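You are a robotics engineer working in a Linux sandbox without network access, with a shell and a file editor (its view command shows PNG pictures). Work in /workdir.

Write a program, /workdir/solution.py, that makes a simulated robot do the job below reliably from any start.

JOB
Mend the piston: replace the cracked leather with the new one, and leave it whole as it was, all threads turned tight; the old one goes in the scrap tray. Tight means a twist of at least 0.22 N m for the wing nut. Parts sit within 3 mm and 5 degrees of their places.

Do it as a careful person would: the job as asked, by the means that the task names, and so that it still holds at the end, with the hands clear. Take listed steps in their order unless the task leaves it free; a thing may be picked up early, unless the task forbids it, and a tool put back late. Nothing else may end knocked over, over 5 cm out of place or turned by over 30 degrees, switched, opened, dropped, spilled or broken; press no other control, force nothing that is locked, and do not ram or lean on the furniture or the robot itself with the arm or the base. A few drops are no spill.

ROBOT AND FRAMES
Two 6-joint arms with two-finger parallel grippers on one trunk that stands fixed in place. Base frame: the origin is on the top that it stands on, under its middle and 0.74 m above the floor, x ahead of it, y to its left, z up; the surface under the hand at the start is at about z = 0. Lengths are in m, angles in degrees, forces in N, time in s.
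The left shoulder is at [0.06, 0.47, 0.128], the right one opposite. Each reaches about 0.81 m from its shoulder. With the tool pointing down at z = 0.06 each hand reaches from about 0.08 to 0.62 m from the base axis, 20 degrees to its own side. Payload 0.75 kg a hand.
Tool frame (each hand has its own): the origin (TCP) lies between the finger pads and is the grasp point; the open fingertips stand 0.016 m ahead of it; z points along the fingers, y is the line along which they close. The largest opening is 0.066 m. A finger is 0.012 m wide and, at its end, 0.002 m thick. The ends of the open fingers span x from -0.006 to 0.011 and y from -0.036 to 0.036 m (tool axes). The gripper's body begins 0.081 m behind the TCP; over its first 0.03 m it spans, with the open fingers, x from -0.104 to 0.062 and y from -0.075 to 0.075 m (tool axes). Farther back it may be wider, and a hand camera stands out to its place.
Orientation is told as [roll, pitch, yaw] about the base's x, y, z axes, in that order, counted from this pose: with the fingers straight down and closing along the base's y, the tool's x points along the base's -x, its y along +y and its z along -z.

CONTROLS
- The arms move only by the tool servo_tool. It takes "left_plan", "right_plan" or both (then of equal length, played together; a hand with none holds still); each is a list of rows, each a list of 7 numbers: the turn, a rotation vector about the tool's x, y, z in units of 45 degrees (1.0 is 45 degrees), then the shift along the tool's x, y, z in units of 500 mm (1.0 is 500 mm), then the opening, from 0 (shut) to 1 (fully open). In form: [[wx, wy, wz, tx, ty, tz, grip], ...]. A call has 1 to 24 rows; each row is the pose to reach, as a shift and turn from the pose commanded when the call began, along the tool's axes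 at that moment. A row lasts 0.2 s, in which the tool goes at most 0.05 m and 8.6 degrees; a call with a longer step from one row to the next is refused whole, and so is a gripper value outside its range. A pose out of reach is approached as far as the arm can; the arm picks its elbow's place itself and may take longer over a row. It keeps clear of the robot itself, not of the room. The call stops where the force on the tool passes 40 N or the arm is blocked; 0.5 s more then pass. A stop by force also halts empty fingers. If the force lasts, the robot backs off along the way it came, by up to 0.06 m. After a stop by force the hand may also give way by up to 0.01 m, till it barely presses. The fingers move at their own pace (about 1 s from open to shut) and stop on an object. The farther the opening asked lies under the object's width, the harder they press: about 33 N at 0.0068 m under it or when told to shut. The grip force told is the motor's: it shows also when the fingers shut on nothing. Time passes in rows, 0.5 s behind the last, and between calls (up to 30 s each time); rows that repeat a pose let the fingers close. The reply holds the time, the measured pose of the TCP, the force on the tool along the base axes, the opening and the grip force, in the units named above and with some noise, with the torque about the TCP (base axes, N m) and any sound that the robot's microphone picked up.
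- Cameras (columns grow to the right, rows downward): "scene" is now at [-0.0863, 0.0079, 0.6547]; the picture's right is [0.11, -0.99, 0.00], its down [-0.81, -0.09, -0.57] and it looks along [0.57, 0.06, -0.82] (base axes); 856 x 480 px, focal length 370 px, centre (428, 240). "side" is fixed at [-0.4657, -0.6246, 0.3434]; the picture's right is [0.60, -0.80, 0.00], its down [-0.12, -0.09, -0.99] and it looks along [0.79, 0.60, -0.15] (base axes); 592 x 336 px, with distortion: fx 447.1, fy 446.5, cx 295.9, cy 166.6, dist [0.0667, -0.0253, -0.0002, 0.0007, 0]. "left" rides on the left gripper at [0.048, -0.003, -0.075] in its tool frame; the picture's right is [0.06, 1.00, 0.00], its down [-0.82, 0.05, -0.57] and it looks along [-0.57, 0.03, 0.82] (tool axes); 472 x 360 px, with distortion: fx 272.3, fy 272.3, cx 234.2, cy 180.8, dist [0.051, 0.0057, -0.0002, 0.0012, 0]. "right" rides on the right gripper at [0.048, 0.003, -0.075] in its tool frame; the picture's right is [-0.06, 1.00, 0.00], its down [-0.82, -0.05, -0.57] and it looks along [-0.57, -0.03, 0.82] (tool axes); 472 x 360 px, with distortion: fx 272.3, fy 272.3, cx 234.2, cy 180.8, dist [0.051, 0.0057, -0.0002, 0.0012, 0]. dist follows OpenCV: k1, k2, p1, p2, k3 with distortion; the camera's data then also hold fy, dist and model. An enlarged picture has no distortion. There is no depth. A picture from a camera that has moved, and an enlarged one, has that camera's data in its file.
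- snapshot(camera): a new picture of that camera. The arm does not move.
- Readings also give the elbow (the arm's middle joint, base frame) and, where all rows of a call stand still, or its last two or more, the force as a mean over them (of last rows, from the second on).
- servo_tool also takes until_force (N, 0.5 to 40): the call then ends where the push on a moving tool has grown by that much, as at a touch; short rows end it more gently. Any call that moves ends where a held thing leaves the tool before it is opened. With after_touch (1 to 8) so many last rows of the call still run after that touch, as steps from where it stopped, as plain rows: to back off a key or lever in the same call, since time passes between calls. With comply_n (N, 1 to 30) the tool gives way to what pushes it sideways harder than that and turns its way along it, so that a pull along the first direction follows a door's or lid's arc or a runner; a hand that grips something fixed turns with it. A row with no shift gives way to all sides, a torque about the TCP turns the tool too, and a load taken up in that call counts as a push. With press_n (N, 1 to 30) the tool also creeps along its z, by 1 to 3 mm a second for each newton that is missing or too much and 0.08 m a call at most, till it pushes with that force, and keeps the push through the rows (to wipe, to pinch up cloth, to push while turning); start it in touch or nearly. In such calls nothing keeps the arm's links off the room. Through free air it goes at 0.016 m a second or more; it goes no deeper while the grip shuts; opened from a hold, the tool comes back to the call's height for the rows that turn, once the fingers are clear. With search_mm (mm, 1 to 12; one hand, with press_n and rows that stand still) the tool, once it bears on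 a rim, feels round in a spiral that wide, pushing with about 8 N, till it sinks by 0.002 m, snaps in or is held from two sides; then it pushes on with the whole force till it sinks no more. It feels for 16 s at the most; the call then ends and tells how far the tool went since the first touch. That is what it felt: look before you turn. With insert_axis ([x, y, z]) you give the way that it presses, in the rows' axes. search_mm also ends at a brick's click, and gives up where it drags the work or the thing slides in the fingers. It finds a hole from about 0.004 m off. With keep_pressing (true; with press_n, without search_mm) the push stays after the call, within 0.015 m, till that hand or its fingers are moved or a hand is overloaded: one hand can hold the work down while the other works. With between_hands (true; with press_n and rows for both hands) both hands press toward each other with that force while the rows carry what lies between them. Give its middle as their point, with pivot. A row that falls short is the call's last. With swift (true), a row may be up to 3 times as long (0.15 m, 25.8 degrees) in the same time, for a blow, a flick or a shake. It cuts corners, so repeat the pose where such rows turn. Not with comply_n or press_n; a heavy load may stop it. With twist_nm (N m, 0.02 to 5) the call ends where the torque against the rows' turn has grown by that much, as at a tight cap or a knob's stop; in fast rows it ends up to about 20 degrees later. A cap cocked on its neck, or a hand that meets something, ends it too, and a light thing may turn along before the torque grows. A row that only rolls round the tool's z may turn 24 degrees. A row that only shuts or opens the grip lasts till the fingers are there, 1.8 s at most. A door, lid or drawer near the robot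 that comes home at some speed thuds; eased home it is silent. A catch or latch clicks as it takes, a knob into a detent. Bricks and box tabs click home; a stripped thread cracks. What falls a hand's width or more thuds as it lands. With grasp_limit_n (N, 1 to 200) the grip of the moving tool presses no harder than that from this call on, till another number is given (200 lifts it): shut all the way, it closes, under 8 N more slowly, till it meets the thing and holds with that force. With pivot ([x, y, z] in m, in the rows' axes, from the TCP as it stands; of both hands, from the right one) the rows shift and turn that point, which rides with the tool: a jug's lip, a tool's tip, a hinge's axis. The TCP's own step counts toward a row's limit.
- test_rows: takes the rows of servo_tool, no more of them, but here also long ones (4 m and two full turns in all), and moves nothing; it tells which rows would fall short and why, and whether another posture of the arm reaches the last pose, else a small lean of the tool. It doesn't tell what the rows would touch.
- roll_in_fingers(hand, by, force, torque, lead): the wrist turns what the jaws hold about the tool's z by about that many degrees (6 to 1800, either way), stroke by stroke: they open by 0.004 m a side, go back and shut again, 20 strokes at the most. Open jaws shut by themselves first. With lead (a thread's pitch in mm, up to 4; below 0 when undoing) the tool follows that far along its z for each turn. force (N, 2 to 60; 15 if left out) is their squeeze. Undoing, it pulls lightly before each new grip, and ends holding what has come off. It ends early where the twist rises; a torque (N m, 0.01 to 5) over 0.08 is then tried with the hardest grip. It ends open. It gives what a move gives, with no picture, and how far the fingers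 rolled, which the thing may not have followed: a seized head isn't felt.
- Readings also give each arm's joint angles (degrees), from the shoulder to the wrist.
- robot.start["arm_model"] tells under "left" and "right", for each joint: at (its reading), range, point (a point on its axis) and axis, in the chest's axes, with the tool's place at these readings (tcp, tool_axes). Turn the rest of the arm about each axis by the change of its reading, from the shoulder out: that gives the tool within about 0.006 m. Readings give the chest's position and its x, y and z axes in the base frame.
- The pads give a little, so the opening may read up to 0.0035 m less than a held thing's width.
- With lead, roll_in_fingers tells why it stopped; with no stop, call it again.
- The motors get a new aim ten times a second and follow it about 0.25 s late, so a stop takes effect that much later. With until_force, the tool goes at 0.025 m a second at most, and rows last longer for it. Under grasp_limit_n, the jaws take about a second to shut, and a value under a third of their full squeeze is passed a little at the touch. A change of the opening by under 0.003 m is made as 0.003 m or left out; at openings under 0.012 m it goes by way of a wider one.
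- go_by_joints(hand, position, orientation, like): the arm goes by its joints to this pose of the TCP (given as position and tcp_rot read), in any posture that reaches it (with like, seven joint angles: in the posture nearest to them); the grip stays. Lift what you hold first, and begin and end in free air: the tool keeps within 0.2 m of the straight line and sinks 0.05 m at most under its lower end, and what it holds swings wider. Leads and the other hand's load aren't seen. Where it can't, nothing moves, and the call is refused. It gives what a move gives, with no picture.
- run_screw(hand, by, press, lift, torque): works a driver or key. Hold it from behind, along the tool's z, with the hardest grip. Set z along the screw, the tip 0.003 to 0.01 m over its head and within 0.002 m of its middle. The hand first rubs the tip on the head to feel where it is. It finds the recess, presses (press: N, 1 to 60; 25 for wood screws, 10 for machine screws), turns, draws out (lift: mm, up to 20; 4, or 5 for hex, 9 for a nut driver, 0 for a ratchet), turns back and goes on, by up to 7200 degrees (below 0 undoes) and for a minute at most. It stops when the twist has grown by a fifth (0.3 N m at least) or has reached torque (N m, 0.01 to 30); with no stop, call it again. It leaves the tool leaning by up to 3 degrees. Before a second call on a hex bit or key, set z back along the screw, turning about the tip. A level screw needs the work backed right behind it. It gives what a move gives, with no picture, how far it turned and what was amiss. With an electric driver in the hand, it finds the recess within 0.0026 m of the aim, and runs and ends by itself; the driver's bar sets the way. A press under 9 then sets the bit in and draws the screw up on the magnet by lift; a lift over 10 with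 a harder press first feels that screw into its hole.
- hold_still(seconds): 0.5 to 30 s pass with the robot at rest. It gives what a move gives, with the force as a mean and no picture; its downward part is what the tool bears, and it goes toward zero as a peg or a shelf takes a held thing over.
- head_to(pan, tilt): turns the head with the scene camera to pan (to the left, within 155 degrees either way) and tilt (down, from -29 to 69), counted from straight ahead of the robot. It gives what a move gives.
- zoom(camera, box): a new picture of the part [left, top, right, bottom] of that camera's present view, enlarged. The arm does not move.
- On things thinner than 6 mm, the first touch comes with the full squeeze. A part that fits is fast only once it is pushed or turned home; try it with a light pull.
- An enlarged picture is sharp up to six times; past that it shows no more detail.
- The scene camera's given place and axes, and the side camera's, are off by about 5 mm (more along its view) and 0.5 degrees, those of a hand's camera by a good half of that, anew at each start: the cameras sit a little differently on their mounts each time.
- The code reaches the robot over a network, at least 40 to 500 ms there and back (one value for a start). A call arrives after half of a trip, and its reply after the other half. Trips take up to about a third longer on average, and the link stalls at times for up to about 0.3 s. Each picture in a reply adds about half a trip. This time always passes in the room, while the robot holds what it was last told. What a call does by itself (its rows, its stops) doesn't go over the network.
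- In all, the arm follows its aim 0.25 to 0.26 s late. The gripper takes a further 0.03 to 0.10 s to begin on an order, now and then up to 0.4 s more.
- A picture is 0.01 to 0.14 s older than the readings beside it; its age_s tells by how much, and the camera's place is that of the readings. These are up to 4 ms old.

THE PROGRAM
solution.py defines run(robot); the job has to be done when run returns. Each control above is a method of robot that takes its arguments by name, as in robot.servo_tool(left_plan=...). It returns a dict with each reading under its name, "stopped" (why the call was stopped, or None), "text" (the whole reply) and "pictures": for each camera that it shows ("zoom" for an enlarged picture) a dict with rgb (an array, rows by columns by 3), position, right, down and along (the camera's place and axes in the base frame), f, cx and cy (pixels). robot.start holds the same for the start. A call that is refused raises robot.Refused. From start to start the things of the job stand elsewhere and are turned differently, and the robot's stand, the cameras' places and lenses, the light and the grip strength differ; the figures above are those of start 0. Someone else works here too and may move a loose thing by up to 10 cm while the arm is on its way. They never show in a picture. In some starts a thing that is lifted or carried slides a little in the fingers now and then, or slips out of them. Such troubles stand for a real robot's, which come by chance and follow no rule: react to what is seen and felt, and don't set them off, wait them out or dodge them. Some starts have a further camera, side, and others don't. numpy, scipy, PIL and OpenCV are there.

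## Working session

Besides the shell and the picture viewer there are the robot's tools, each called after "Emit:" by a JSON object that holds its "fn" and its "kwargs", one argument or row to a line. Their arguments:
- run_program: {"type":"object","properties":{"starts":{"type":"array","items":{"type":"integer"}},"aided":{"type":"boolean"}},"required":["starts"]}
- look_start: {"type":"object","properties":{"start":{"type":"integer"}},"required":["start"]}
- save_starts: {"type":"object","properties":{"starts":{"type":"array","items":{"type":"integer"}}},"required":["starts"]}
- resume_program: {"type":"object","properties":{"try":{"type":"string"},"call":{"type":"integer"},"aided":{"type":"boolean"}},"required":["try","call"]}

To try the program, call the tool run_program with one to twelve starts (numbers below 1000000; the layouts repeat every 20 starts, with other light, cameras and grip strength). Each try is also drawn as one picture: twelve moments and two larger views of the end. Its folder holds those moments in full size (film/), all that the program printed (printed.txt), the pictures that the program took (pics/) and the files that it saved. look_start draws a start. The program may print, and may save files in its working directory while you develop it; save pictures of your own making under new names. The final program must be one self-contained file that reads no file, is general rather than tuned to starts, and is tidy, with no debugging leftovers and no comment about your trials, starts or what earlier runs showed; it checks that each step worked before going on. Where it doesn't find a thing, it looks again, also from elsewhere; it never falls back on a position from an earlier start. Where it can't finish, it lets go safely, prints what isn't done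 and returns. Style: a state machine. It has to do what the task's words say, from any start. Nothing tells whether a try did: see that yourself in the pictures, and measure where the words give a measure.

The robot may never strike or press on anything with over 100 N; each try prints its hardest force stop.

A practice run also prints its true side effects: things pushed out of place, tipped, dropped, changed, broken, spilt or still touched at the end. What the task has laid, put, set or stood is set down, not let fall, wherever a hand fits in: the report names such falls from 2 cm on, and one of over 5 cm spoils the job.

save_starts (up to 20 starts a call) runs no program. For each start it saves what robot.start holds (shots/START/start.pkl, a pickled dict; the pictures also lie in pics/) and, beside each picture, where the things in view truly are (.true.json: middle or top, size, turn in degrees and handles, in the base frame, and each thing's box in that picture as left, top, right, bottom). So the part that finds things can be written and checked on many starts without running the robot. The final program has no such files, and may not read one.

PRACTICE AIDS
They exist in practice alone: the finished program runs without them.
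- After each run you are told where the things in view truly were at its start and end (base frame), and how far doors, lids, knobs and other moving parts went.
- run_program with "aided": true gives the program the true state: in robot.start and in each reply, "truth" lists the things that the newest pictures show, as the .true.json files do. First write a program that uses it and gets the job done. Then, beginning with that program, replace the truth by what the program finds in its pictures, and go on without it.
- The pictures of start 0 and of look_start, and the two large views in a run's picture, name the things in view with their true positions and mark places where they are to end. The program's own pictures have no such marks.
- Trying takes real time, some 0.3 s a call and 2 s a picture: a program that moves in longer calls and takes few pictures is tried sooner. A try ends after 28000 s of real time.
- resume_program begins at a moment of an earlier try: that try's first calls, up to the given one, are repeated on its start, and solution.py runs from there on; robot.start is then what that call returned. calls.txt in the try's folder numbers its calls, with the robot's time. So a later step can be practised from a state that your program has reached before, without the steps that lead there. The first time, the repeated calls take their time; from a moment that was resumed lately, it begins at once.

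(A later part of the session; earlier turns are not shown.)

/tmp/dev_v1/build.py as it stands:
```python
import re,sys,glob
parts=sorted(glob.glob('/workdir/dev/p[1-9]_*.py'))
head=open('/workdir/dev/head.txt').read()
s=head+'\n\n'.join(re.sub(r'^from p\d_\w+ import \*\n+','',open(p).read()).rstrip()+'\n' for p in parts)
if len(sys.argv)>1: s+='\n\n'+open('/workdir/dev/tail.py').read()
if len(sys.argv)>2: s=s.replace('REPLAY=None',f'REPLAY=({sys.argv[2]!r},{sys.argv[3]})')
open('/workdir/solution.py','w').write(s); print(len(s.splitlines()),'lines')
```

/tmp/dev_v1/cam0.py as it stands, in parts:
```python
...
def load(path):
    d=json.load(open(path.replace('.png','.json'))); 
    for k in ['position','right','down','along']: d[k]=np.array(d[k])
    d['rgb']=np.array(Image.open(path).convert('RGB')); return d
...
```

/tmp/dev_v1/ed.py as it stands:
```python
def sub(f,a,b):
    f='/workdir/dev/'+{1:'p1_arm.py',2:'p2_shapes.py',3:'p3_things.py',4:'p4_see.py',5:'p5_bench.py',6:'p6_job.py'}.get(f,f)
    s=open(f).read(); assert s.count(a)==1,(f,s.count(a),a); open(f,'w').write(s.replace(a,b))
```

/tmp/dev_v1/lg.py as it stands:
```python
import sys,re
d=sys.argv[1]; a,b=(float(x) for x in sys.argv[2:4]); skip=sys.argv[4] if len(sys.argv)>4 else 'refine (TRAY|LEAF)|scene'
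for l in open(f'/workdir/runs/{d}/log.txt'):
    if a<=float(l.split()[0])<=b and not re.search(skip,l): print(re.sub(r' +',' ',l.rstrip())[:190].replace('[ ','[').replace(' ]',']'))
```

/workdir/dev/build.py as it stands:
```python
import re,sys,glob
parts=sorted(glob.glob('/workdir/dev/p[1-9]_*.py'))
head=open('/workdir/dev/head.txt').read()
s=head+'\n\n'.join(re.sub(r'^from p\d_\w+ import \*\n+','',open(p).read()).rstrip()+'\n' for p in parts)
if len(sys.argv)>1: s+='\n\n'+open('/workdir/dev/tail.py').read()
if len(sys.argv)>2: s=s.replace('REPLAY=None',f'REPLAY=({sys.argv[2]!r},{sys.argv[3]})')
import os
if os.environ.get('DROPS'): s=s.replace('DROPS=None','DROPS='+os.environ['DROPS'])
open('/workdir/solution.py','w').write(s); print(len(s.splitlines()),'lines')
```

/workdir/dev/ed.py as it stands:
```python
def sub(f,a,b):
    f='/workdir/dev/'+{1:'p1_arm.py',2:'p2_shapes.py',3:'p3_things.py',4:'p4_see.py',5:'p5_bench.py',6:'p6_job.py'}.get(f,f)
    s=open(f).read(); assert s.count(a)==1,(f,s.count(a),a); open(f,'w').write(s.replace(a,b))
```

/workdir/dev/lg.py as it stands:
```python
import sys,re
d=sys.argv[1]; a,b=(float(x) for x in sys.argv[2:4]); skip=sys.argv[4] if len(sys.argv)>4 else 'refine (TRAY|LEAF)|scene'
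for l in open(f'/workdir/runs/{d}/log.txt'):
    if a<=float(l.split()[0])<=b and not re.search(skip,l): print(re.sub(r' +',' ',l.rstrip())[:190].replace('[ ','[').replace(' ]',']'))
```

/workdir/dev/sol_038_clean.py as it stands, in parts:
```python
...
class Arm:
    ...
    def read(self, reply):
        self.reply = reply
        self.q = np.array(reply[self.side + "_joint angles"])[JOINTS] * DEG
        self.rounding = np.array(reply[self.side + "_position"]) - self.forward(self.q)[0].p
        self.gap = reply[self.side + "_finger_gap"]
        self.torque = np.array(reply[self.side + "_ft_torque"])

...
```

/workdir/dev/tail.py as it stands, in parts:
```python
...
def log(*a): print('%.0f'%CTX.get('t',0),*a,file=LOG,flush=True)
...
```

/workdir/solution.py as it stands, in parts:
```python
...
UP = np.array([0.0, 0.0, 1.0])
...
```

```bash
cd /workdir/dev; python3 summ.py 039 | cut -c1-200; grep -B3 -A2 "passed its" ../runs/039_start82/log.txt | cut -c1-150; grep -h '!!' ../runs/039_start*/log.txt | sed 's/^[0-9]* *!! \w* call [0-9]* //; s/row [0-9]*//' | cut -c1-110 | sort | uniq -c | sort -rn | head; grep -h "press" ../runs/039_start{68,69,82}/log.txt | awk '$NF!=""' | grep -v "left -\?0\.[0-9] " | cut -c1-90 | head -40
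```

```text
039/68 rode:0.56#44 | uns 0 F 0 stop [] Tz [0.63, 0.58] 
039/69 rode:0.49#45 | uns 0 F 0 stop [] Tz [0.66, 0.57] 
039/70 rode:0.58#56 | uns 1 F 0 stop [] Tz [0.7, 0.6] 
039/71  | uns 0 F 0 stop [] Tz [0.67, 0.62] 
039/72 rode:0.54#44 | uns 0 F 0 stop [] Tz [0.67, 0.61] 
039/73 rode:0.51#61 | uns 0 F 0 stop [] Tz [0.7, 0.65] 
039/74 sC:0.54#66 | uns 3 F 1 stop [] Tz [0.64, 0.56] 
039/75  | uns 2 F 0 stop [] Tz [0.55, 0.55] 
039/76 P:0.6#65 | uns 1 F 1 stop [] Tz [0.67, 0.62] 
039/80 rode:0.61#44 | uns 0 F 0 stop [] Tz [0.68, 0.64] 
039/82 rode:0.59#50 | uns 1 F 0 stop ['542'] Tz [0.6, 0.57] 
039/86 rode:0.42#44 | uns 0 F 0 stop [] Tz [0.74, 0.7] 
526 FIT call 317 ['wing nut', None] 3 cpu 49
531   #61 held NUT [ 0.8  0.1 19.3] d [ 0.  -0.  -0.3] [ 0.1 -0.1 -0.5] 0.77
531   #62 rodend [-0.3  0.7  0. ] 0.71
542   !! left call 326 ['stopped in row 5 (left hand): the force on the tool passed its limit at 40 N (the readings are from after the stop); the comm
542   press left [326.6 100.  117. ] left 2.9 F [-5.2  6.9 -5.4]
542 SCREW_DOWN call 327 [None, None] 4 cpu 50
     12 ['stopped in  (left hand): the torque grew by the amount asked; the commanded pose is now the measured one'] g
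      1 ['stopped in  (left hand): the force on the tool passed its limit at 40 N (the readings are from after the sto
164   press left [267.9 146.7 141.8] left -1.5 F [-0.5  0.3 -2.7]
183   press left [136.4 165.2   0.6] left 4.9 F [-0.7 -0.3 -1.8]
217   press left [361.2 269.6  -0.2] left 4.0 F [ 0.7 -0.8  0.7]
239   press left [268.4 147.   69. ] left -1.5 F [-1.   1.  -3.1]
242   press left [268.9 147.7  72.1] left -1.4 F [ 2.7 -3.4 -1.7]
244   press left [268.6 147.7  75.4] left -1.3 F [ 1.  -1.9 -2.1]
260   press left [390.7 119.5  -0.6] left 3.5 F [ 0.8 -1.3 -3.3]
281   press left [269.4 148.1  87.8] left -1.8 F [ 1.6 -3.5  1.6]
284   press left [269.7 148.1  90.7] left -1.6 F [-0.4  1.7 -2.3]
286   press left [269.7 147.9  94. ] left -1.2 F [ 0.7  0.7 -1.9]
289   press left [269.7 148.1  97.5] left -1.0 F [ 2.3 -3.9  0.7]
306   press left [271.9  -0.1   0.4] left 4.6 F [-3.1  7.1 -2.1]
364   press right [ 223.1 -160.4    2.5] left 4.0 F [-1.3 -0.6 -1.6]
422   press left [270.  145.9  62.6] left 4.5 F [-1.5  2.  -2.5]
464   press left [269.4 146.2  65.4] left 3.4 F [-0.4 -0.9 -2.3]
506   press left [269.8 145.7  91.5] left 3.4 F [ 0.9 -2.6  0.1]
555   press left [268.5 145.8 116.9] left 2.8 F [ 0.8 -0.2 -4.1]
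190   press left [274.5   7.7 143.4] left -1.6 F [ 2.8 -6.   2.3]
208   press left [270.1 148.6  -0.9] left 3.3 F [-0.2  0.6 -1.5]
245   press left [375.8 149.1  -0.8] left 3.4 F [-1.3  0.7 -2.6]
268   press left [276.3   6.4  67.8] left -2.2 F [ 4.5 -9.9  1.5]
271   press left [276.3   7.   67.8] left -3.0 F [ 1.6 -3.4 -1.4]
276   press left [275.7   7.6  67.7] left -2.7 F [ 2.2 -3.9 -0.5]
280   press left [276.4   6.7  66.8] left -3.7 F [ 1.2 -1.3 -1.4]
290   press left [275.9   7.7  67.8] left -2.6 F [-1.   0.9 -3.9]
300   press left [276.7   6.3  67.5] left -3.2 F [ 3.  -5.2 -0.3]
304   press left [276.4   7.7  66.2] left -3.7 F [  4.8 -10.5   0.6]
317   press left [275.3   7.3  68.4] left -1.7 F [  5.5 -10.5   1. ]
320   press left [275.7   7.   70.2] left -2.0 F [ 4.3 -9.1  1.6]
322   press left [275.6   7.8  67.3] left -3.9 F [  7.4 -13.5   1.4]
330   press left [276.3   5.8  68.7] left -1.7 F [ 4.1 -9.5  0.6]
333   press left [276.1   6.   71.7] left -1.0 F [ 4.3 -9.   1.6]
336   press left [276.    6.2  72.4] left -3.5 F [  5.5 -10.    1.8]
340   press left [275.9   7.6  68.3] left -3.5 F [ 4.2 -9.5  1.1]
363   press left [165.5 149.5  -0.8] left 3.4 F [ 1.9 -0.8 -1.1]
390   press left [275.6   8.   88.1] left -1.8 F [ 4.2 -9.   2. ]
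393   press left [275.8   8.1  91.4] left -1.2 F [ 2.  -1.9  1.7]
396   press left [275.7   8.3  92.7] left -2.1 F [ 4.2 -8.   3.7]
399   press left [275.6   7.9  94.4] left -2.4 F [ 4.9 -8.3  3.3]
403   press left [275.3   8.8  90.3] left -2.3 F [  5.2 -10.4   2.9]
```

```bash
cd /workdir/dev; python3 lg.py 039_start69 255 350 | cut -c1-140; grep -B2 -A2 '!F' ../runs/039_start7[46]/log.txt | cut -d/ -f3- | cut -c1-150; python3 - <<'E'
import glob,re,collections
# presses needed to lift each part over the thread's foot
for run in('033','035','039'):
  out=[]
  for d in sorted(glob.glob(f'/workdir/runs/{run}_*')):
    n=None; c=[]
    for l in open(d+'/log.txt'):
        w=l.split()[1]
        if w.isupper() and w not in('!F',):
            if n: c.append(n)
            n=0 if w=='TAKE_OFF' else None
        elif n is not None and w=='press': n+=1
    out.append(d[-2:]+':'+','.join(map(str,c)))
  print(run,' '.join(out))
E
```

```text
255 #18 piston [0. 0.2 -0.2] [-0. 0. 0.] 880 0.81
266 shut left [276.5 7.1 97.7] yaw -5 lean 0.4 q6 59 0.0252
268 press left [276.3 6.4 67.8] left -2.2 F [4.5 -9.9 1.5]
271 press left [276.3 7. 67.8] left -3.0 F [1.6 -3.4 -1.4]
276 press left [275.7 7.6 67.7] left -2.7 F [2.2 -3.9 -0.5]
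280 press left [276.4 6.7 66.8] left -3.7 F [1.2 -1.3 -1.4]
290 press left [275.9 7.7 67.8] left -2.6 F [-1. 0.9 -3.9]
300 press left [276.7 6.3 67.5] left -3.2 F [3. -5.2 -0.3]
304 press left [276.4 7.7 66.2] left -3.7 F [4.8 -10.5 0.6]
314 press left [276. 7.3 66.9] left -0.7 F [4.7 -9.8 1.5]
317 press left [275.3 7.3 68.4] left -1.7 F [5.5 -10.5 1.]
320 press left [275.7 7. 70.2] left -2.0 F [4.3 -9.1 1.6]
322 press left [275.6 7.8 67.3] left -3.9 F [7.4 -13.5 1.4]
330 press left [276.3 5.8 68.7] left -1.7 F [4.1 -9.5 0.6]
333 press left [276.1 6. 71.7] left -1.0 F [4.3 -9. 1.6]
336 press left [276. 6.2 72.4] left -3.5 F [5.5 -10. 1.8]
340 press left [275.9 7.6 68.3] left -3.5 F [4.2 -9.5 1.1]
346 press left [276.8 6.9 69.5] left -0.4 F [3.9 -10.4 0.6]
350 #19 held SPREADER [0.6 0.1 31.5] d [-0.1 0.1 -0.2] [0.1 -0.1 0.1] 0.9
350 PARK call 179 ['spreader', None] 1 cpu 25
350 #20 held SPREADER [0.6 0.1 31.4] d [0. -0. -0.1] [0. -0.1 -0.2] 0.87
039_start74/log.txt-378   #32 refine TRAY [ 231.6 -247.4    2.9] 103.5 0.73
039_start74/log.txt-382   #33 held CUP [ 0.1 -0.1 20.4] d [ 0.1  0.  -0.3] [-0.1  0.4 -2.8] 0.75
039_start74/log.txt:387   !F right [-4.9 -4.9 22.5] [ 234.2 -247.4   19.4]
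039_start74/log.txt-388   press right [ 234.7 -247.1   -1. ] left 6.3 F [-4.3 -1.2  3.6]
039_start74/log.txt-391 SURVEY call 215 [None, None] 0 cpu 35
--
039_start76/log.txt-391   #33 refine TRAY [ 184.1 -267.8   -0.4] 71.2 0.59
039_start76/log.txt-396   #34 held CUP [ 0.  -0.1 21.2] d [ 0.1  0.  -0.1] [-0.  -0.2 -1.9] 0.81
039_start76/log.txt:402   !F right [-1.4 -2.3 22.8] [ 189.9 -267.5   19.7]
039_start76/log.txt-403   press right [ 189.9 -267.    -1.5] left 6.4 F [ 2.  -1.4  4.4]
039_start76/log.txt-406 SURVEY call 206 [None, None] 0 cpu 35
033 44:16,7 45:16,3 46:11,3 47:3,4 48:3,3 49:3,9 50:5,3 51:16,3 52:3,3 53:4,3 54:2,3 55:16,5
035 56:5,3 57:16,4 58:16,5 59:2,3 60:4,3 61:9,2 62:16,3 63:5,4 64:10,5 65:4,2 66: 67:9,3
039 68:3,4 69:16,15 70:5,4 71:16,3 72:6,3 73:16,2 74:3,2 75:5,3 76:3,3 80:3,4 82:6,3 86:3,3
```

```bash
cd /workdir/dev; python3 - <<'E'
import pickle,numpy as np
np.set_printoptions(precision=1,suppress=True,linewidth=200)
C=pickle.load(open('/workdir/runs/039_start82/calls.pkl','rb'))
for i in (324,325,326):
    n,k,r=C[i]; print(i,n,r['left_position'],r['left_wrist_force'],r['left_ft_torque'])
P=np.array(C[326][1]['left_plan']); print(np.c_[P[:,:3]*45,P[:,3:6]*500])
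open('/workdir/solution.py','w').write(f'''
import numpy as np
P=np.array({P.tolist()})
def run(robot):
    last=np.zeros(7)
    rows=[a+(b-a)*s for a,b in zip(np.vstack([np.zeros(7),P[:-3]]),P[:-2]) for s in (.5,1)]
    for row in rows:
        d=row-last; d[6]=0; last=row
        r=robot.servo_tool(left_plan=[d.tolist()])
        print(round(row[5]*500,1),r['left_position'],r['left_wrist_force'],r['left_ft_torque'],r['stopped'] and 'STOP')
        if r['stopped']: break
''')
E
```

```text
324 servo_tool [0.3231, 0.1018, 0.1459] [1.6, -2.7, -0.3] [0.11, 0.05, -0.03]
325 servo_tool [0.3238, 0.1015, 0.1459] [5.6, -6.4, 1.4] [0.25, 0.15, -0.01]
326 servo_tool [0.3226, 0.1024, 0.1367] [-0.8, 0.2, -0.3] [-0.03, -0.08, -0.01]
[[-1.2 -0.1  0.  -0.1  0.6 13.3]
 [-1.3  0.   0.1  0.4  0.8 15.7]
 [-1.3  0.1  0.1  0.4  0.9 18.1]
 [-1.3  0.1  0.1  0.4  1.  20.5]
 [-1.4  0.1  0.1  0.4  1.1 22.9]
 [-1.4  0.1  0.1  0.4  1.1 22.9]
 [ 0.   0.   0.   0.  -0.3 12. ]]
```

Emit:
{"fn": "resume_program", "kwargs": {
  "try": "039_start82",
  "call": 325,
  "aided": true
}}

```text
start 82: the program ran to its end; ended at 548 s after 10 calls; force stops 0; side effects: piston nut is still touched; picture: runs/040_start82/film.png
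truly, at the start (base frame, m): new leather middle [0.219, 0.227, 0.009], turned 127.0 degrees; brass spreader middle [0.32, 0.1, 0.079], turned -90.0 degrees; iron valve weight middle [0.32, 0.1, 0.099], turned -90.0 degrees; wing nut middle [0.32, 0.1, 0.12], turned -90.0 degrees; cracked leather middle [0.32, 0.1, 0.071], turned -90.0 degrees; scrap tray top [0.377, -0.099, 0.004], turned -101.0 degrees; scrap tray middle [0.377, -0.099, 0.013], turned -101.0 degrees; piston leaflet middle [0.653, 0.001, 0.133], turned -76.0 degrees
truly, at the end (base frame, m): new leather middle [0.321, 0.099, 0.071], turned -169.0 degrees; brass spreader middle [0.321, 0.099, 0.079], turned -131.0 degrees; iron valve weight middle [0.32, 0.099, 0.099], turned -85.0 degrees; wing nut middle [0.32, 0.1, 0.13], turned 35.0 degrees; cracked leather middle [0.377, -0.097, 0.013], turned 115.0 degrees; scrap tray top [0.377, -0.099, 0.004], turned -101.0 degrees; scrap tray middle [0.377, -0.099, 0.013], turned -101.0 degrees; piston leaflet middle [0.653, 0.001, 0.133], turned -76.0 degrees
6.6 [0.3238, 0.1009, 0.1458] [3.3, -4.4, 3.7] [0.27, 0.13, 0.02] None
13.3 [0.3233, 0.1013, 0.1419] [2.5, -2.0, 4.8] [0.15, 0.18, 0.0] None
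14.5 [0.3231, 0.1016, 0.1403] [2.1, -2.4, 4.0] [0.19, 0.19, 0.0] None
15.7 [0.3226, 0.1014, 0.1389] [-3.3, 4.4, -0.4] [-0.11, -0.15, 0.01] None
16.9 [0.3228, 0.1019, 0.1386] [-1.3, 1.5, 1.0] [0.21, 0.09, -0.02] None
18.1 [0.3227, 0.1019, 0.1376] [-0.4, -0.2, 3.1] [0.25, 0.21, -0.04] None
19.3 [0.3224, 0.1021, 0.1368] [-0.6, 1.7, 8.5] [0.03, 0.2, -0.01] None
20.5 [0.3224, 0.1021, 0.1368] [-1.6, 1.7, 9.7] [0.04, 0.17, -0.04] None
21.7 [0.3224, 0.1021, 0.1368] [-0.5, 0.3, 15.6] [0.2, 0.29, 0.0] None
22.9 [0.3224, 0.1021, 0.1368] [0.9, -0.2, 16.6] [0.21, 0.29, -0.02] None
```

```bash
cd /workdir/dev; python3 - <<'E'
import pickle,numpy as np
C=pickle.load(open('/workdir/runs/039_start82/calls.pkl','rb'))
P=np.array(C[326][1]['left_plan'])
open('/workdir/solution.py','w').write(f'''
import numpy as np
P=np.array({P.tolist()})
def run(robot):
    slow=[P[0]-(P[1]-P[0])/2,P[0]]+[a+(b-a)*s for a,b in zip(P[:4],P[1:5]) for s in (.5,1)]+[P[5],P[6]]
    for name,rows in (('slow',slow),('fast',P),('slow',slow),('fast',P)):
        r=robot.servo_tool(left_plan=np.array(rows).tolist())
        print(name,r['left_position'],r['left_wrist_force'],r['stopped'] and 'STOP')
        if r['stopped']: break
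        back=-P[6]; over=back+np.array([0,0,0,0,0,-.02,0])
        r=robot.servo_tool(left_plan=np.array([over/2,over,over,back]).tolist()); print(' back',r['left_position'],r['stopped'])
''')
E
```

```text
(no output)
```

Emit:
{"fn": "resume_program", "kwargs": {
  "try": "039_start82",
  "call": 325,
  "aided": true
}}

```text
start 82: the program ran to its end; ended at 546 s after 3 calls; force stops 1, the hardest at 40 N; side effects: piston nut is still touched; picture: runs/041_start82/film.png
truly, at the start (base frame, m): new leather middle [0.219, 0.227, 0.009], turned 127.0 degrees; brass spreader middle [0.32, 0.1, 0.079], turned -90.0 degrees; iron valve weight middle [0.32, 0.1, 0.099], turned -90.0 degrees; wing nut middle [0.32, 0.1, 0.12], turned -90.0 degrees; cracked leather middle [0.32, 0.1, 0.071], turned -90.0 degrees; scrap tray top [0.377, -0.099, 0.004], turned -101.0 degrees; scrap tray middle [0.377, -0.099, 0.013], turned -101.0 degrees; piston leaflet middle [0.653, 0.001, 0.133], turned -76.0 degrees
truly, at the end (base frame, m): new leather middle [0.321, 0.099, 0.071], turned -169.0 degrees; brass spreader middle [0.321, 0.099, 0.079], turned -131.0 degrees; iron valve weight middle [0.32, 0.099, 0.099], turned -85.0 degrees; wing nut middle [0.32, 0.1, 0.13], turned 35.0 degrees; cracked leather middle [0.377, -0.097, 0.013], turned 115.0 degrees; scrap tray top [0.377, -0.099, 0.004], turned -101.0 degrees; scrap tray middle [0.377, -0.099, 0.013], turned -101.0 degrees; piston leaflet middle [0.653, 0.001, 0.133], turned -76.0 degrees
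slow [0.3226, 0.1023, 0.1369] [-0.4, 2.5, 5.1] None
 back [0.3241, 0.1002, 0.1439] None
fast [0.3226, 0.1022, 0.1372] [-1.4, 2.1, -2.1] STOP
```

```bash
cd /workdir/dev; cat > _e.py <<'E'
from ed import sub
sub(6,'''seat - 0.002) * UP), step=0.003)''','''seat - 0.002) * UP), step=0.0015)''')
E
python3 _e.py; python3 build.py; cp ../solution.py sol_042_clean.py; tail -5 ../solution.py; grep -c "pickle\|open(" ../solution.py; python3 -c "
import sys; sys.path.insert(0,'/workdir'); import solution; print('imports ok')"; rm -rf /workdir/__pycache__; md5sum ../solution.py
```

```text
1911 lines
        return upright(hand.p - (self.bench.nut.grip + TIP) * UP, hand.yaw + 90 * DEG)


def run(robot):
    Job(robot).run()
0
imports ok
6bc976248c7e15fa9c71d0d968383e66  ../solution.py
```

Emit:
{"fn": "run_program", "kwargs": {
  "starts": [100,101,102,103,104,105,106,107,108,109,110,111]
}}

```text
start 100: the program ran to its end; ended at 726 s after 417 calls; force stops 0; side effects: none; picture: runs/042_start100/film.png
truly, at the start (base frame, m): new leather middle [0.258, 0.278, 0.009], turned 70.0 degrees; brass spreader middle [0.27, 0.05, 0.079], turned -90.0 degrees; iron valve weight middle [0.27, 0.05, 0.099], turned -90.0 degrees; wing nut middle [0.27, 0.05, 0.12], turned -90.0 degrees; cracked leather middle [0.27, 0.05, 0.071], turned -90.0 degrees; scrap tray top [0.255, -0.112, 0.004], turned -103.0 degrees; piston leaflet middle [0.566, -0.022, 0.133], turned -99.0 degrees; scrap tray middle [0.255, -0.112, 0.013], turned -103.0 degrees
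truly, at the end (base frame, m): new leather middle [0.27, 0.051, 0.071], turned 103.0 degrees; brass spreader middle [0.27, 0.05, 0.079], turned -97.0 degrees; iron valve weight middle [0.27, 0.051, 0.099], turned -95.0 degrees; wing nut middle [0.27, 0.05, 0.12], turned -15.0 degrees; cracked leather middle [0.256, -0.109, 0.013], turned 177.0 degrees; scrap tray top [0.255, -0.112, 0.004], turned -103.0 degrees; scrap tray middle [0.255, -0.112, 0.013], turned -103.0 degrees
The piston is mended.

start 101: the program ran to its end; ended at 732 s after 426 calls; force stops 0; side effects: none; picture: runs/042_start101/film.png
truly, at the start (base frame, m): new leather middle [0.367, 0.173, 0.009], turned 31.0 degrees; brass spreader middle [0.32, 0.05, 0.079], turned -90.0 degrees; iron valve weight middle [0.32, 0.05, 0.099], turned -90.0 degrees; wing nut middle [0.32, 0.05, 0.12], turned -90.0 degrees; cracked leather middle [0.32, 0.05, 0.071], turned -90.0 degrees; scrap tray top [0.455, -0.225, 0.004], turned -91.0 degrees; scrap tray middle [0.455, -0.225, 0.013], turned -91.0 degrees; piston leaflet middle [0.654, 0.119, 0.133], turned -106.0 degrees
truly, at the end (base frame, m): new leather middle [0.321, 0.049, 0.071], turned 89.0 degrees; brass spreader middle [0.321, 0.05, 0.079], turned -101.0 degrees; iron valve weight middle [0.32, 0.051, 0.099], turned -98.0 degrees; wing nut middle [0.32, 0.05, 0.12], turned -3.0 degrees; cracked leather middle [0.457, -0.225, 0.013], turned 123.0 degrees; scrap tray top [0.455, -0.225, 0.004], turned -91.0 degrees; scrap tray middle [0.455, -0.225, 0.013], turned -91.0 degrees
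Trouble: the wing nut has left the left hand
The piston is mended.

start 102: the program ran to its end; ended at 686 s after 385 calls; force stops 0; side effects: none; picture: runs/042_start102/film.png
truly, at the start (base frame, m): new leather middle [0.219, 0.227, 0.009], turned 127.0 degrees; brass spreader middle [0.32, 0.1, 0.079], turned -90.0 degrees; iron valve weight middle [0.32, 0.1, 0.099], turned -90.0 degrees; wing nut middle [0.32, 0.1, 0.12], turned -90.0 degrees; cracked leather middle [0.32, 0.1, 0.071], turned -90.0 degrees; scrap tray top [0.377, -0.099, 0.004], turned -101.0 degrees; scrap tray middle [0.377, -0.099, 0.013], turned -101.0 degrees; piston leaflet middle [0.653, 0.001, 0.133], turned -76.0 degrees
truly, at the end (base frame, m): new leather middle [0.321, 0.1, 0.071], turned -169.0 degrees; brass spreader middle [0.321, 0.099, 0.079], turned -86.0 degrees; iron valve weight middle [0.321, 0.1, 0.099], turned -85.0 degrees; wing nut middle [0.32, 0.1, 0.12], turned -6.0 degrees; cracked leather middle [0.377, -0.095, 0.013], turned 92.0 degrees; scrap tray top [0.377, -0.099, 0.004], turned -101.0 degrees; scrap tray middle [0.377, -0.099, 0.013], turned -101.0 degrees
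The piston is mended.

start 103: the program ran to its end; ended at 760 s after 408 calls; force stops 0; side effects: none; picture: runs/042_start103/film.png
truly, at the start (base frame, m): new leather middle [0.301, 0.217, 0.009], turned -128.0 degrees; brass spreader middle [0.32, 0.05, 0.079], turned -90.0 degrees; iron valve weight middle [0.32, 0.05, 0.099], turned -90.0 degrees; wing nut middle [0.32, 0.05, 0.12], turned -90.0 degrees; cracked leather middle [0.32, 0.05, 0.071], turned -90.0 degrees; scrap tray top [0.264, -0.163, 0.004], turned -89.0 degrees; scrap tray middle [0.264, -0.163, 0.013], turned -89.0 degrees; piston leaflet middle [0.528, 0.11, 0.133], turned -86.0 degrees
truly, at the end (base frame, m): new leather middle [0.321, 0.049, 0.071], turned -78.0 degrees; brass spreader middle [0.32, 0.049, 0.079], turned -93.0 degrees; iron valve weight middle [0.32, 0.049, 0.099], turned -90.0 degrees; wing nut middle [0.32, 0.05, 0.12], turned -8.0 degrees; cracked leather middle [0.264, -0.163, 0.013], turned 108.0 degrees; scrap tray top [0.264, -0.163, 0.004], turned -89.0 degrees; scrap tray middle [0.264, -0.163, 0.013], turned -89.0 degrees
The piston is mended.

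start 104: the program ran to its end; ended at 707 s after 401 calls; force stops 0; side effects: none; picture: runs/042_start104/film.png
truly, at the start (base frame, m): new leather middle [0.224, 0.243, 0.009], turned 37.0 degrees; brass spreader middle [0.27, 0.0, 0.079], turned -90.0 degrees; iron valve weight middle [0.27, 0.0, 0.099], turned -90.0 degrees; wing nut middle [0.27, 0.0, 0.12], turned -90.0 degrees; cracked leather middle [0.27, 0.0, 0.071], turned -90.0 degrees; scrap tray top [0.295, -0.211, 0.004], turned -59.0 degrees; scrap tray middle [0.295, -0.211, 0.013], turned -59.0 degrees; piston leaflet middle [0.602, -0.012, 0.133], turned -87.0 degrees
truly, at the end (base frame, m): new leather middle [0.27, 0.001, 0.071], turned 94.0 degrees; brass spreader middle [0.27, 0.001, 0.079], turned -95.0 degrees; iron valve weight middle [0.269, 0.0, 0.099], turned -77.0 degrees; wing nut middle [0.27, 0.0, 0.12], turned -16.0 degrees; cracked leather middle [0.295, -0.209, 0.013], turned 140.0 degrees; scrap tray top [0.295, -0.211, 0.004], turned -59.0 degrees; scrap tray middle [0.295, -0.211, 0.013], turned -59.0 degrees
The piston is mended.

start 105: the program ran to its end; ended at 924 s after 491 calls; force stops 1, the hardest at 40 N; side effects: none; picture: runs/042_start105/film.png
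truly, at the start (base frame, m): new leather middle [0.407, 0.064, 0.009], turned 50.0 degrees; brass spreader middle [0.32, 0.0, 0.079], turned -90.0 degrees; iron valve weight middle [0.32, 0.0, 0.099], turned -90.0 degrees; wing nut middle [0.32, 0.0, 0.12], turned -90.0 degrees; cracked leather middle [0.32, 0.0, 0.071], turned -90.0 degrees; scrap tray top [0.417, -0.264, 0.004], turned -79.0 degrees; scrap tray middle [0.417, -0.264, 0.013], turned -79.0 degrees; piston leaflet middle [0.628, 0.121, 0.133], turned -100.0 degrees
truly, at the end (base frame, m): new leather middle [0.32, 0.0, 0.071], turned 42.0 degrees; brass spreader middle [0.32, -0.001, 0.079], turned -76.0 degrees; iron valve weight middle [0.32, -0.001, 0.099], turned -94.0 degrees; wing nut middle [0.32, 0.0, 0.12], turned -7.0 degrees; cracked leather middle [0.42, -0.262, 0.013], turned 150.0 degrees; scrap tray top [0.417, -0.264, 0.004], turned -79.0 degrees; scrap tray middle [0.417, -0.264, 0.013], turned -79.0 degrees
The piston is mended.

start 106: the program ran to its end; ended at 629 s after 395 calls; force stops 0; side effects: none; picture: runs/042_start106/film.png
truly, at the start (base frame, m): new leather middle [0.116, 0.306, 0.009], turned 133.0 degrees; brass spreader middle [0.17, 0.15, 0.079], turned -90.0 degrees; iron valve weight middle [0.17, 0.15, 0.099], turned -90.0 degrees; wing nut middle [0.17, 0.15, 0.12], turned -90.0 degrees; cracked leather middle [0.17, 0.15, 0.071], turned -90.0 degrees; scrap tray top [0.164, -0.12, 0.004], turned -116.0 degrees; piston leaflet middle [0.444, 0.212, 0.133], turned -87.0 degrees
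truly, at the end (base frame, m): new leather middle [0.171, 0.15, 0.071], turned -168.0 degrees; brass spreader middle [0.171, 0.15, 0.079], turned -95.0 degrees; iron valve weight middle [0.17, 0.151, 0.099], turned -84.0 degrees; wing nut middle [0.17, 0.15, 0.12], turned -3.0 degrees; cracked leather middle [0.172, -0.108, 0.013], turned -149.0 degrees; scrap tray top [0.164, -0.12, 0.004], turned -116.0 degrees; piston leaflet middle [0.444, 0.212, 0.133], turned -87.0 degrees; scrap tray middle [0.164, -0.12, 0.013], turned -116.0 degrees
The piston is mended.

start 107: the program ran to its end; ended at 800 s after 414 calls; force stops 0; side effects: none; picture: runs/042_start107/film.png
truly, at the start (base frame, m): new leather middle [0.203, 0.2, 0.009], turned 34.0 degrees; brass spreader middle [0.22, 0.0, 0.079], turned -90.0 degrees; iron valve weight middle [0.22, 0.0, 0.099], turned -90.0 degrees; wing nut middle [0.22, 0.0, 0.12], turned -90.0 degrees; cracked leather middle [0.22, 0.0, 0.071], turned -90.0 degrees; scrap tray top [0.232, -0.163, 0.004], turned -100.0 degrees; piston leaflet middle [0.489, 0.084, 0.133], turned -82.0 degrees; scrap tray middle [0.232, -0.163, 0.013], turned -100.0 degrees
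truly, at the end (base frame, m): new leather middle [0.219, 0.0, 0.071], turned 77.0 degrees; brass spreader middle [0.219, 0.0, 0.079], turned -100.0 degrees; iron valve weight middle [0.22, 0.0, 0.099], turned -99.0 degrees; wing nut middle [0.22, 0.0, 0.12], turned -38.0 degrees; cracked leather middle [0.234, -0.161, 0.013], turned -62.0 degrees; scrap tray top [0.232, -0.163, 0.004], turned -100.0 degrees; scrap tray middle [0.232, -0.163, 0.013], turned -100.0 degrees; piston leaflet middle [0.489, 0.084, 0.133], turned -82.0 degrees
Trouble: the weight has left the left hand
The piston is mended.

start 108: the program ran to its end; ended at 648 s after 393 calls; force stops 0; side effects: none; picture: runs/042_start108/film.png
truly, at the start (base frame, m): new leather middle [0.243, 0.327, 0.009], turned 32.0 degrees; brass spreader middle [0.27, 0.15, 0.079], turned -90.0 degrees; iron valve weight middle [0.27, 0.15, 0.099], turned -90.0 degrees; wing nut middle [0.27, 0.15, 0.12], turned -90.0 degrees; cracked leather middle [0.27, 0.15, 0.071], turned -90.0 degrees; scrap tray top [0.222, -0.161, 0.004], turned -51.0 degrees
truly, at the end (base frame, m): new leather middle [0.271, 0.15, 0.071], turned 68.0 degrees; brass spreader middle [0.271, 0.15, 0.079], turned -86.0 degrees; iron valve weight middle [0.27, 0.151, 0.099], turned -85.0 degrees; wing nut middle [0.27, 0.15, 0.12], turned 13.0 degrees; cracked leather middle [0.221, -0.162, 0.013], turned 155.0 degrees; scrap tray top [0.222, -0.161, 0.004], turned -51.0 degrees; scrap tray middle [0.222, -0.161, 0.013], turned -51.0 degrees
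The piston is mended.

start 109: the program ran to its end; ended at 694 s after 406 calls; force stops 0; side effects: none; picture: runs/042_start109/film.png
truly, at the start (base frame, m): new leather middle [0.379, 0.026, 0.009], turned 1.0 degrees; brass spreader middle [0.27, 0.0, 0.079], turned -90.0 degrees; iron valve weight middle [0.27, 0.0, 0.099], turned -90.0 degrees; wing nut middle [0.27, 0.0, 0.12], turned -90.0 degrees; cracked leather middle [0.27, 0.0, 0.071], turned -90.0 degrees; scrap tray top [0.339, -0.283, 0.004], turned -105.0 degrees; scrap tray middle [0.339, -0.283, 0.013], turned -105.0 degrees; piston leaflet middle [0.567, 0.114, 0.133], turned -79.0 degrees
truly, at the end (base frame, m): new leather middle [0.271, -0.001, 0.071], turned 9.0 degrees; brass spreader middle [0.271, 0.0, 0.079], turned -77.0 degrees; iron valve weight middle [0.271, 0.0, 0.099], turned -78.0 degrees; wing nut middle [0.27, 0.0, 0.12], turned 4.0 degrees; cracked leather middle [0.339, -0.284, 0.013], turned 72.0 degrees; scrap tray top [0.339, -0.283, 0.004], turned -105.0 degrees; scrap tray middle [0.339, -0.283, 0.013], turned -105.0 degrees
The piston is mended.

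start 110: the program ran to its end; ended at 750 s after 407 calls; force stops 0; side effects: none; picture: runs/042_start110/film.png
truly, at the start (base frame, m): new leather middle [0.244, 0.221, 0.009], turned 107.0 degrees; brass spreader middle [0.27, 0.1, 0.079], turned -90.0 degrees; iron valve weight middle [0.27, 0.1, 0.099], turned -90.0 degrees; wing nut middle [0.27, 0.1, 0.12], turned -90.0 degrees; cracked leather middle [0.27, 0.1, 0.071], turned -90.0 degrees; scrap tray top [0.237, -0.2, 0.004], turned -118.0 degrees; scrap tray middle [0.237, -0.2, 0.013], turned -118.0 degrees; piston leaflet middle [0.551, 0.136, 0.133], turned -80.0 degrees
truly, at the end (base frame, m): new leather middle [0.27, 0.1, 0.071], turned 145.0 degrees; brass spreader middle [0.271, 0.1, 0.079], turned -91.0 degrees; iron valve weight middle [0.271, 0.1, 0.099], turned -89.0 degrees; wing nut middle [0.27, 0.1, 0.12], turned -52.0 degrees; cracked leather middle [0.238, -0.198, 0.013], turned -118.0 degrees; scrap tray top [0.237, -0.2, 0.004], turned -118.0 degrees; scrap tray middle [0.237, -0.2, 0.013], turned -118.0 degrees; piston leaflet middle [0.551, 0.136, 0.133], turned -80.0 degrees
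Trouble: the new leather is not where it was
The piston is mended.

start 111: the program ran to its end; ended at 717 s after 396 calls; force stops 0; side effects: none; picture: runs/042_start111/film.png
truly, at the start (base frame, m): new leather middle [0.437, 0.248, 0.009], turned 50.0 degrees; brass spreader middle [0.32, 0.05, 0.079], turned -90.0 degrees; iron valve weight middle [0.32, 0.05, 0.099], turned -90.0 degrees; wing nut middle [0.32, 0.05, 0.12], turned -90.0 degrees; cracked leather middle [0.32, 0.05, 0.071], turned -90.0 degrees; scrap tray top [0.267, -0.155, 0.004], turned -99.0 degrees; scrap tray middle [0.267, -0.155, 0.013], turned -99.0 degrees; piston leaflet middle [0.642, -0.031, 0.133], turned -76.0 degrees
truly, at the end (base frame, m): new leather middle [0.32, 0.05, 0.071], turned 80.0 degrees; brass spreader middle [0.319, 0.05, 0.079], turned -90.0 degrees; iron valve weight middle [0.32, 0.049, 0.099], turned -91.0 degrees; wing nut middle [0.32, 0.05, 0.12], turned -8.0 degrees; cracked leather middle [0.267, -0.154, 0.013], turned 110.0 degrees; scrap tray top [0.267, -0.155, 0.004], turned -99.0 degrees; scrap tray middle [0.267, -0.155, 0.013], turned -99.0 degrees
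Trouble: the weight is not where it was
The piston is mended.
```

View /workdir/runs/042_start105/film.png

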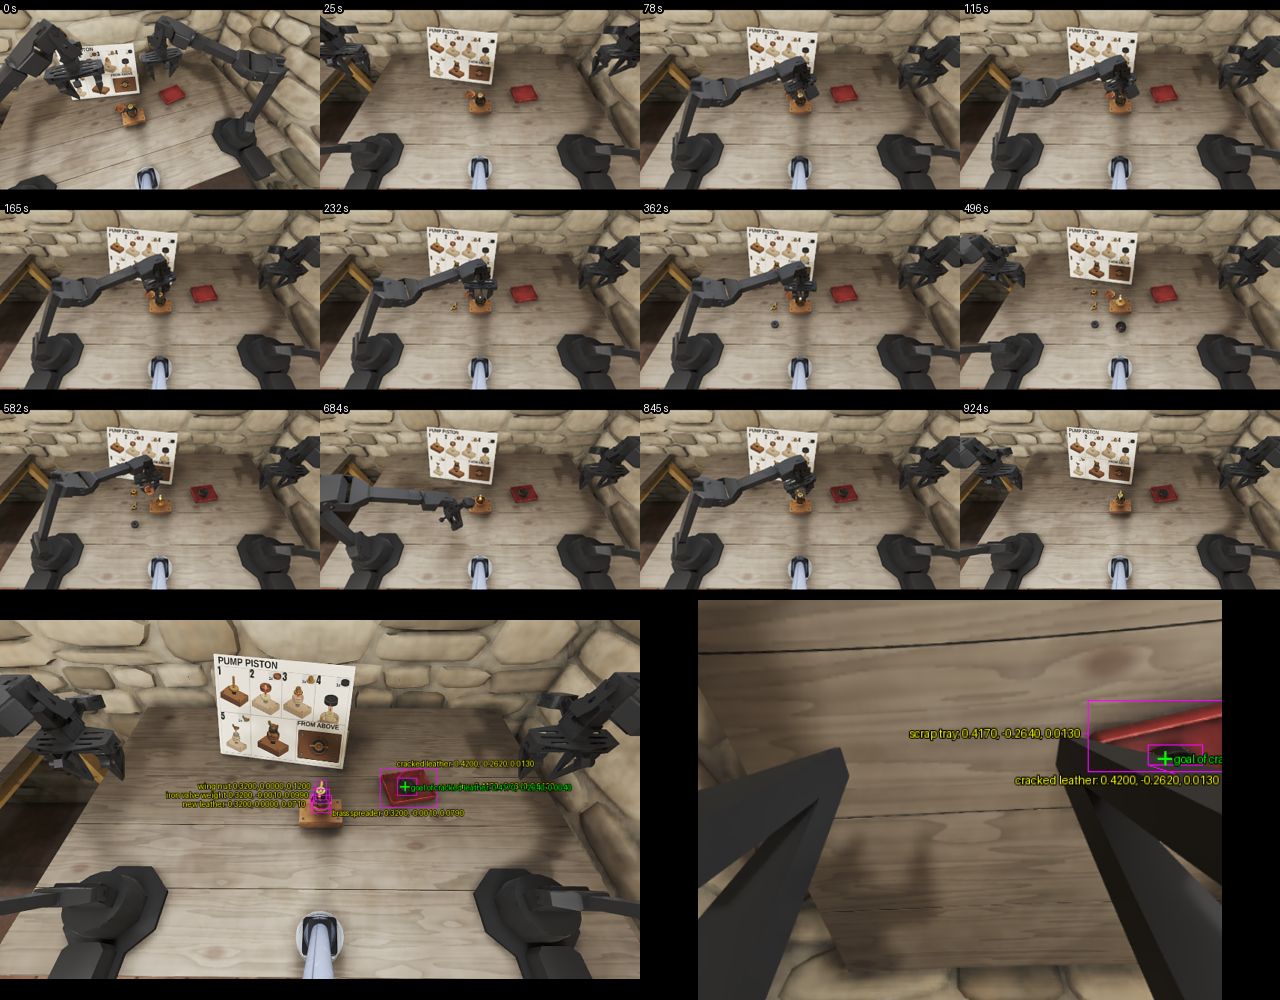

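```bash
cd /workdir/dev; python3 - <<'E'
import glob,re
for d in sorted(glob.glob('/workdir/runs/039_*')):
    L=open(d+'/log.txt').read().split('\n'); i=max(k for k,l in enumerate(L) if 'SCREW_DOWN' in l); j=max(k for k,l in enumerate(L) if 'PULL_TIGHT' in l)
    tz=lambda ls:[(float(l.split()[-4]),float(l.split()[-2])) for l in ls if 'Tz' in l]
    free=[t for _,t in tz(L[i:j])[:-1]]
    print(d[-2:],'free turning %.2f..%.2f'%(min(free),max(free)),'| tightening',' '.join('%.0f:%.2f'%p for p in tz(L[j:])))
E
```

```text
68 free turning 0.01..0.11 | tightening 54:0.26 52:0.36 50:0.45 48:0.44 45:0.40 42:0.38 40:0.34 38:0.37 34:0.12 32:0.22 29:0.26 27:0.24 25:0.38 24:0.63 23:0.58
69 free turning 0.05..0.08 | tightening 55:0.10 53:0.32 51:0.46 49:0.45 46:0.49 43:0.45 41:0.46 38:0.45 36:0.43 33:0.30 30:0.20 28:0.27 25:0.30 23:0.30 20:0.21 18:0.42 16:0.55 16:0.47 14:0.66 14:0.57
70 free turning -0.03..0.08 | tightening 69:0.42 66:0.33 64:0.35 61:0.27 58:0.24 56:0.22 54:0.19 51:0.23 48:0.16 45:0.13 43:0.08 40:0.09 38:0.07 36:0.19 34:0.30 32:0.45 30:0.55 30:0.48 28:0.61 27:0.54 26:0.70 25:0.60
71 free turning 0.02..0.07 | tightening 53:0.19 51:0.39 49:0.44 47:0.54 44:0.50 41:0.46 39:0.49 36:0.44 34:0.40 30:0.12 28:0.24 26:0.28 23:0.30 21:0.36 18:0.40 16:0.52 14:0.57 14:0.50 12:0.67 12:0.62
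72 free turning -0.02..0.13 | tightening 72:0.29 69:0.29 67:0.39 65:0.37 62:0.32 59:0.37 57:0.32 54:0.33 51:0.13 49:0.18 46:0.24 44:0.20 41:0.23 40:0.58 40:0.49 38:0.67 38:0.61
73 free turning 0.03..0.10 | tightening 51:0.27 49:0.33 47:0.38 44:0.36 42:0.34 39:0.34 37:0.34 33:0.16 31:0.15 29:0.25 26:0.30 24:0.35 22:0.52 20:0.61 20:0.54 18:0.70 18:0.65
74 free turning 0.01..0.10 | tightening 69:0.24 67:0.30 64:0.26 61:0.29 59:0.30 56:0.22 53:0.08 51:0.09 48:0.08 46:0.16 44:0.22 42:0.41 40:0.59 40:0.50 38:0.64 38:0.56
75 free turning 0.00..0.07 | tightening 72:0.21 69:0.33 67:0.36 64:0.32 62:0.26 59:0.23 57:0.26 54:0.26 51:0.11 48:0.17 46:0.20 44:0.17 42:0.34 39:0.28 37:0.39 35:0.43 32:0.50 30:0.55 30:0.55
76 free turning 0.00..0.09 | tightening 68:0.29 66:0.46 63:0.43 60:0.36 58:0.32 55:0.32 53:0.31 50:0.27 48:0.23 45:0.19 42:0.18 40:0.14 37:0.10 34:0.12 32:0.20 30:0.37 28:0.40 27:0.59 26:0.52 24:0.67 24:0.62
80 free turning 0.01..0.12 | tightening 65:0.21 62:0.28 60:0.40 58:0.46 55:0.44 53:0.40 50:0.33 48:0.32 44:0.10 42:0.17 39:0.22 37:0.18 35:0.36 33:0.58 33:0.50 31:0.68 31:0.64
82 free turning 0.02..0.09 | tightening 59:0.06 57:0.24 55:0.37 53:0.50 51:0.50 48:0.52 45:0.46 43:0.44 40:0.39 38:0.40 34:0.17 32:0.30 30:0.31 28:0.36 26:0.52 23:0.40 21:0.60 21:0.57
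86 free turning 0.03..0.13 | tightening 73:0.32 71:0.40 68:0.42 66:0.35 63:0.33 61:0.42 58:0.32 55:0.23 52:0.17 50:0.20 47:0.21 45:0.30 43:0.46 42:0.74 41:0.70
```

```bash
cd /workdir/dev; grep "PULL_TIGHT" ../runs/039_start70/log.txt; cat > /workdir/solution.py <<'E'
def run(robot):
    def step(deg):
        r=robot.servo_tool(left_plan=[[0,0,deg/45,0,0,0,0]]*3)
        s=robot.snapshot(camera='left')
        t=[t for t in s['truth'] if t['name']=='wing nut']
        extra=[l for l in r['text'].split('\n') if not l.startswith(('left','right','chest','head','time','stops so far','truth'))]
        print('q6 %.0f Tz %.2f gap %.1f nut %s'%(r['left_joint angles'][6],r['left_ft_torque'][2],r['left_finger_gap']*1e3,t and t[0]['yaw']),extra or '',end=' | ')
        return r['left_ft_torque'][2]
    hits=0
    for i in range(30):
        hits=hits+1 if step(2.5 if not hits else 0)>=.55 else 0
        if hits==2: break
    print('\nundo')
    for i in range(22): step(-5)
E
```

```text
633 PULL_TIGHT call 367 [None, None] 4 cpu 51
```

Emit:
{"fn": "resume_program", "kwargs": {
  "try": "039_start70",
  "call": 367,
  "aided": true
}}

```text
start 70: the program ran to its end; ended at 690 s after 86 calls; force stops 0; side effects: piston nut is still touched; picture: runs/043_start70/film.png
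truly, at the start (base frame, m): new leather middle [0.244, 0.221, 0.009], turned 107.0 degrees; brass spreader middle [0.27, 0.1, 0.079], turned -90.0 degrees; iron valve weight middle [0.27, 0.1, 0.099], turned -90.0 degrees; wing nut middle [0.27, 0.1, 0.12], turned -90.0 degrees; cracked leather middle [0.27, 0.1, 0.071], turned -90.0 degrees; scrap tray top [0.237, -0.2, 0.004], turned -118.0 degrees; scrap tray middle [0.237, -0.2, 0.013], turned -118.0 degrees; piston leaflet middle [0.551, 0.136, 0.133], turned -80.0 degrees
truly, at the end (base frame, m): new leather middle [0.27, 0.101, 0.071], turned 46.0 degrees; brass spreader middle [0.27, 0.099, 0.079], turned -90.0 degrees; iron valve weight middle [0.271, 0.1, 0.099], turned -90.0 degrees; wing nut middle [0.27, 0.1, 0.12], turned 52.0 degrees; cracked leather middle [0.239, -0.199, 0.013], turned 89.0 degrees; scrap tray top [0.237, -0.2, 0.004], turned -118.0 degrees; piston leaflet middle [0.551, 0.136, 0.133], turned -80.0 degrees; scrap tray middle [0.237, -0.2, 0.013], turned -118.0 degrees
q6 69 Tz 0.36 gap 23.4 nut 13.0  | q6 66 Tz 0.35 gap 23.7 nut 12.0  | q6 64 Tz 0.32 gap 23.9 nut 12.0  | q6 61 Tz 0.24 gap 23.9 nut 12.0  | q6 58 Tz 0.24 gap 24.2 nut 12.0  | q6 56 Tz 0.22 gap 24.2 nut 12.0  | q6 54 Tz 0.26 gap 24.2 nut 12.0  | q6 51 Tz 0.16 gap 24.2 nut 12.0  | q6 48 Tz 0.13 gap 24.2 nut 12.0  | q6 46 Tz 0.10 gap 23.9 nut 12.0  | q6 43 Tz 0.10 gap 23.9 nut 12.0  | q6 41 Tz 0.05 gap 23.7 nut 12.0  | q6 38 Tz 0.15 gap 23.4 nut 12.0  | q6 36 Tz 0.18 gap 23.1 nut 11.0  | q6 34 Tz 0.30 gap 23.1 nut 11.0  | q6 32 Tz 0.39 gap 23.1 nut 11.0  | q6 30 Tz 0.52 gap 23.4 nut 10.0  | q6 28 Tz 0.61 gap 23.4 nut 8.0  | q6 27 Tz 0.52 gap 23.4 nut 8.0  | q6 25 Tz 0.67 gap 23.4 nut 6.0  | q6 25 Tz 0.61 gap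 23.4 nut 6.0  | 
undo
q6 27 Tz -0.15 gap 23.1 nut 6.0  | q6 31 Tz -0.34 gap 23.1 nut 6.0  | q6 36 Tz -0.39 gap 23.4 nut 6.0  | q6 41 Tz -0.35 gap 23.9 nut 6.0  | q6 46 Tz -0.27 gap 23.9 nut 7.0  | q6 52 Tz -0.15 gap 23.7 nut 7.0  | q6 57 Tz -0.15 gap 23.1 nut 7.0  | q6 62 Tz -0.23 gap 22.9 nut 7.0  | q6 66 Tz -0.24 gap 22.9 nut 7.0  | q6 72 Tz -0.21 gap 22.4 nut 7.0  | q6 78 Tz 0.02 gap 21.3 nut 7.0  | q6 82 Tz -0.01 gap 20.3 nut 7.0  | q6 87 Tz -0.15 gap 19.8 nut 7.0  | q6 91 Tz -0.46 gap 19.8 nut 10.0  | q6 96 Tz -0.34 gap 19.8 nut 15.0  | q6 101 Tz -0.34 gap 19.8 nut 20.0  | q6 106 Tz -0.22 gap 19.8 nut 26.0  | q6 112 Tz -0.13 gap 19.8 nut 31.0  | q6 117 Tz -0.14 gap 19.8 nut 36.0  | q6 122 Tz -0.20 gap 19.8 nut 41.0  | q6 127 Tz -0.14 gap 19.8 nut 47.0  | q6 132 Tz -0.13 gap 19.8 nut 52.0  |
```

```bash
cd /workdir/dev; python3 build.py; md5sum ../solution.py sol_042_clean.py
```

```text
1911 lines
6bc976248c7e15fa9c71d0d968383e66  ../solution.py
6bc976248c7e15fa9c71d0d968383e66  sol_042_clean.py
```

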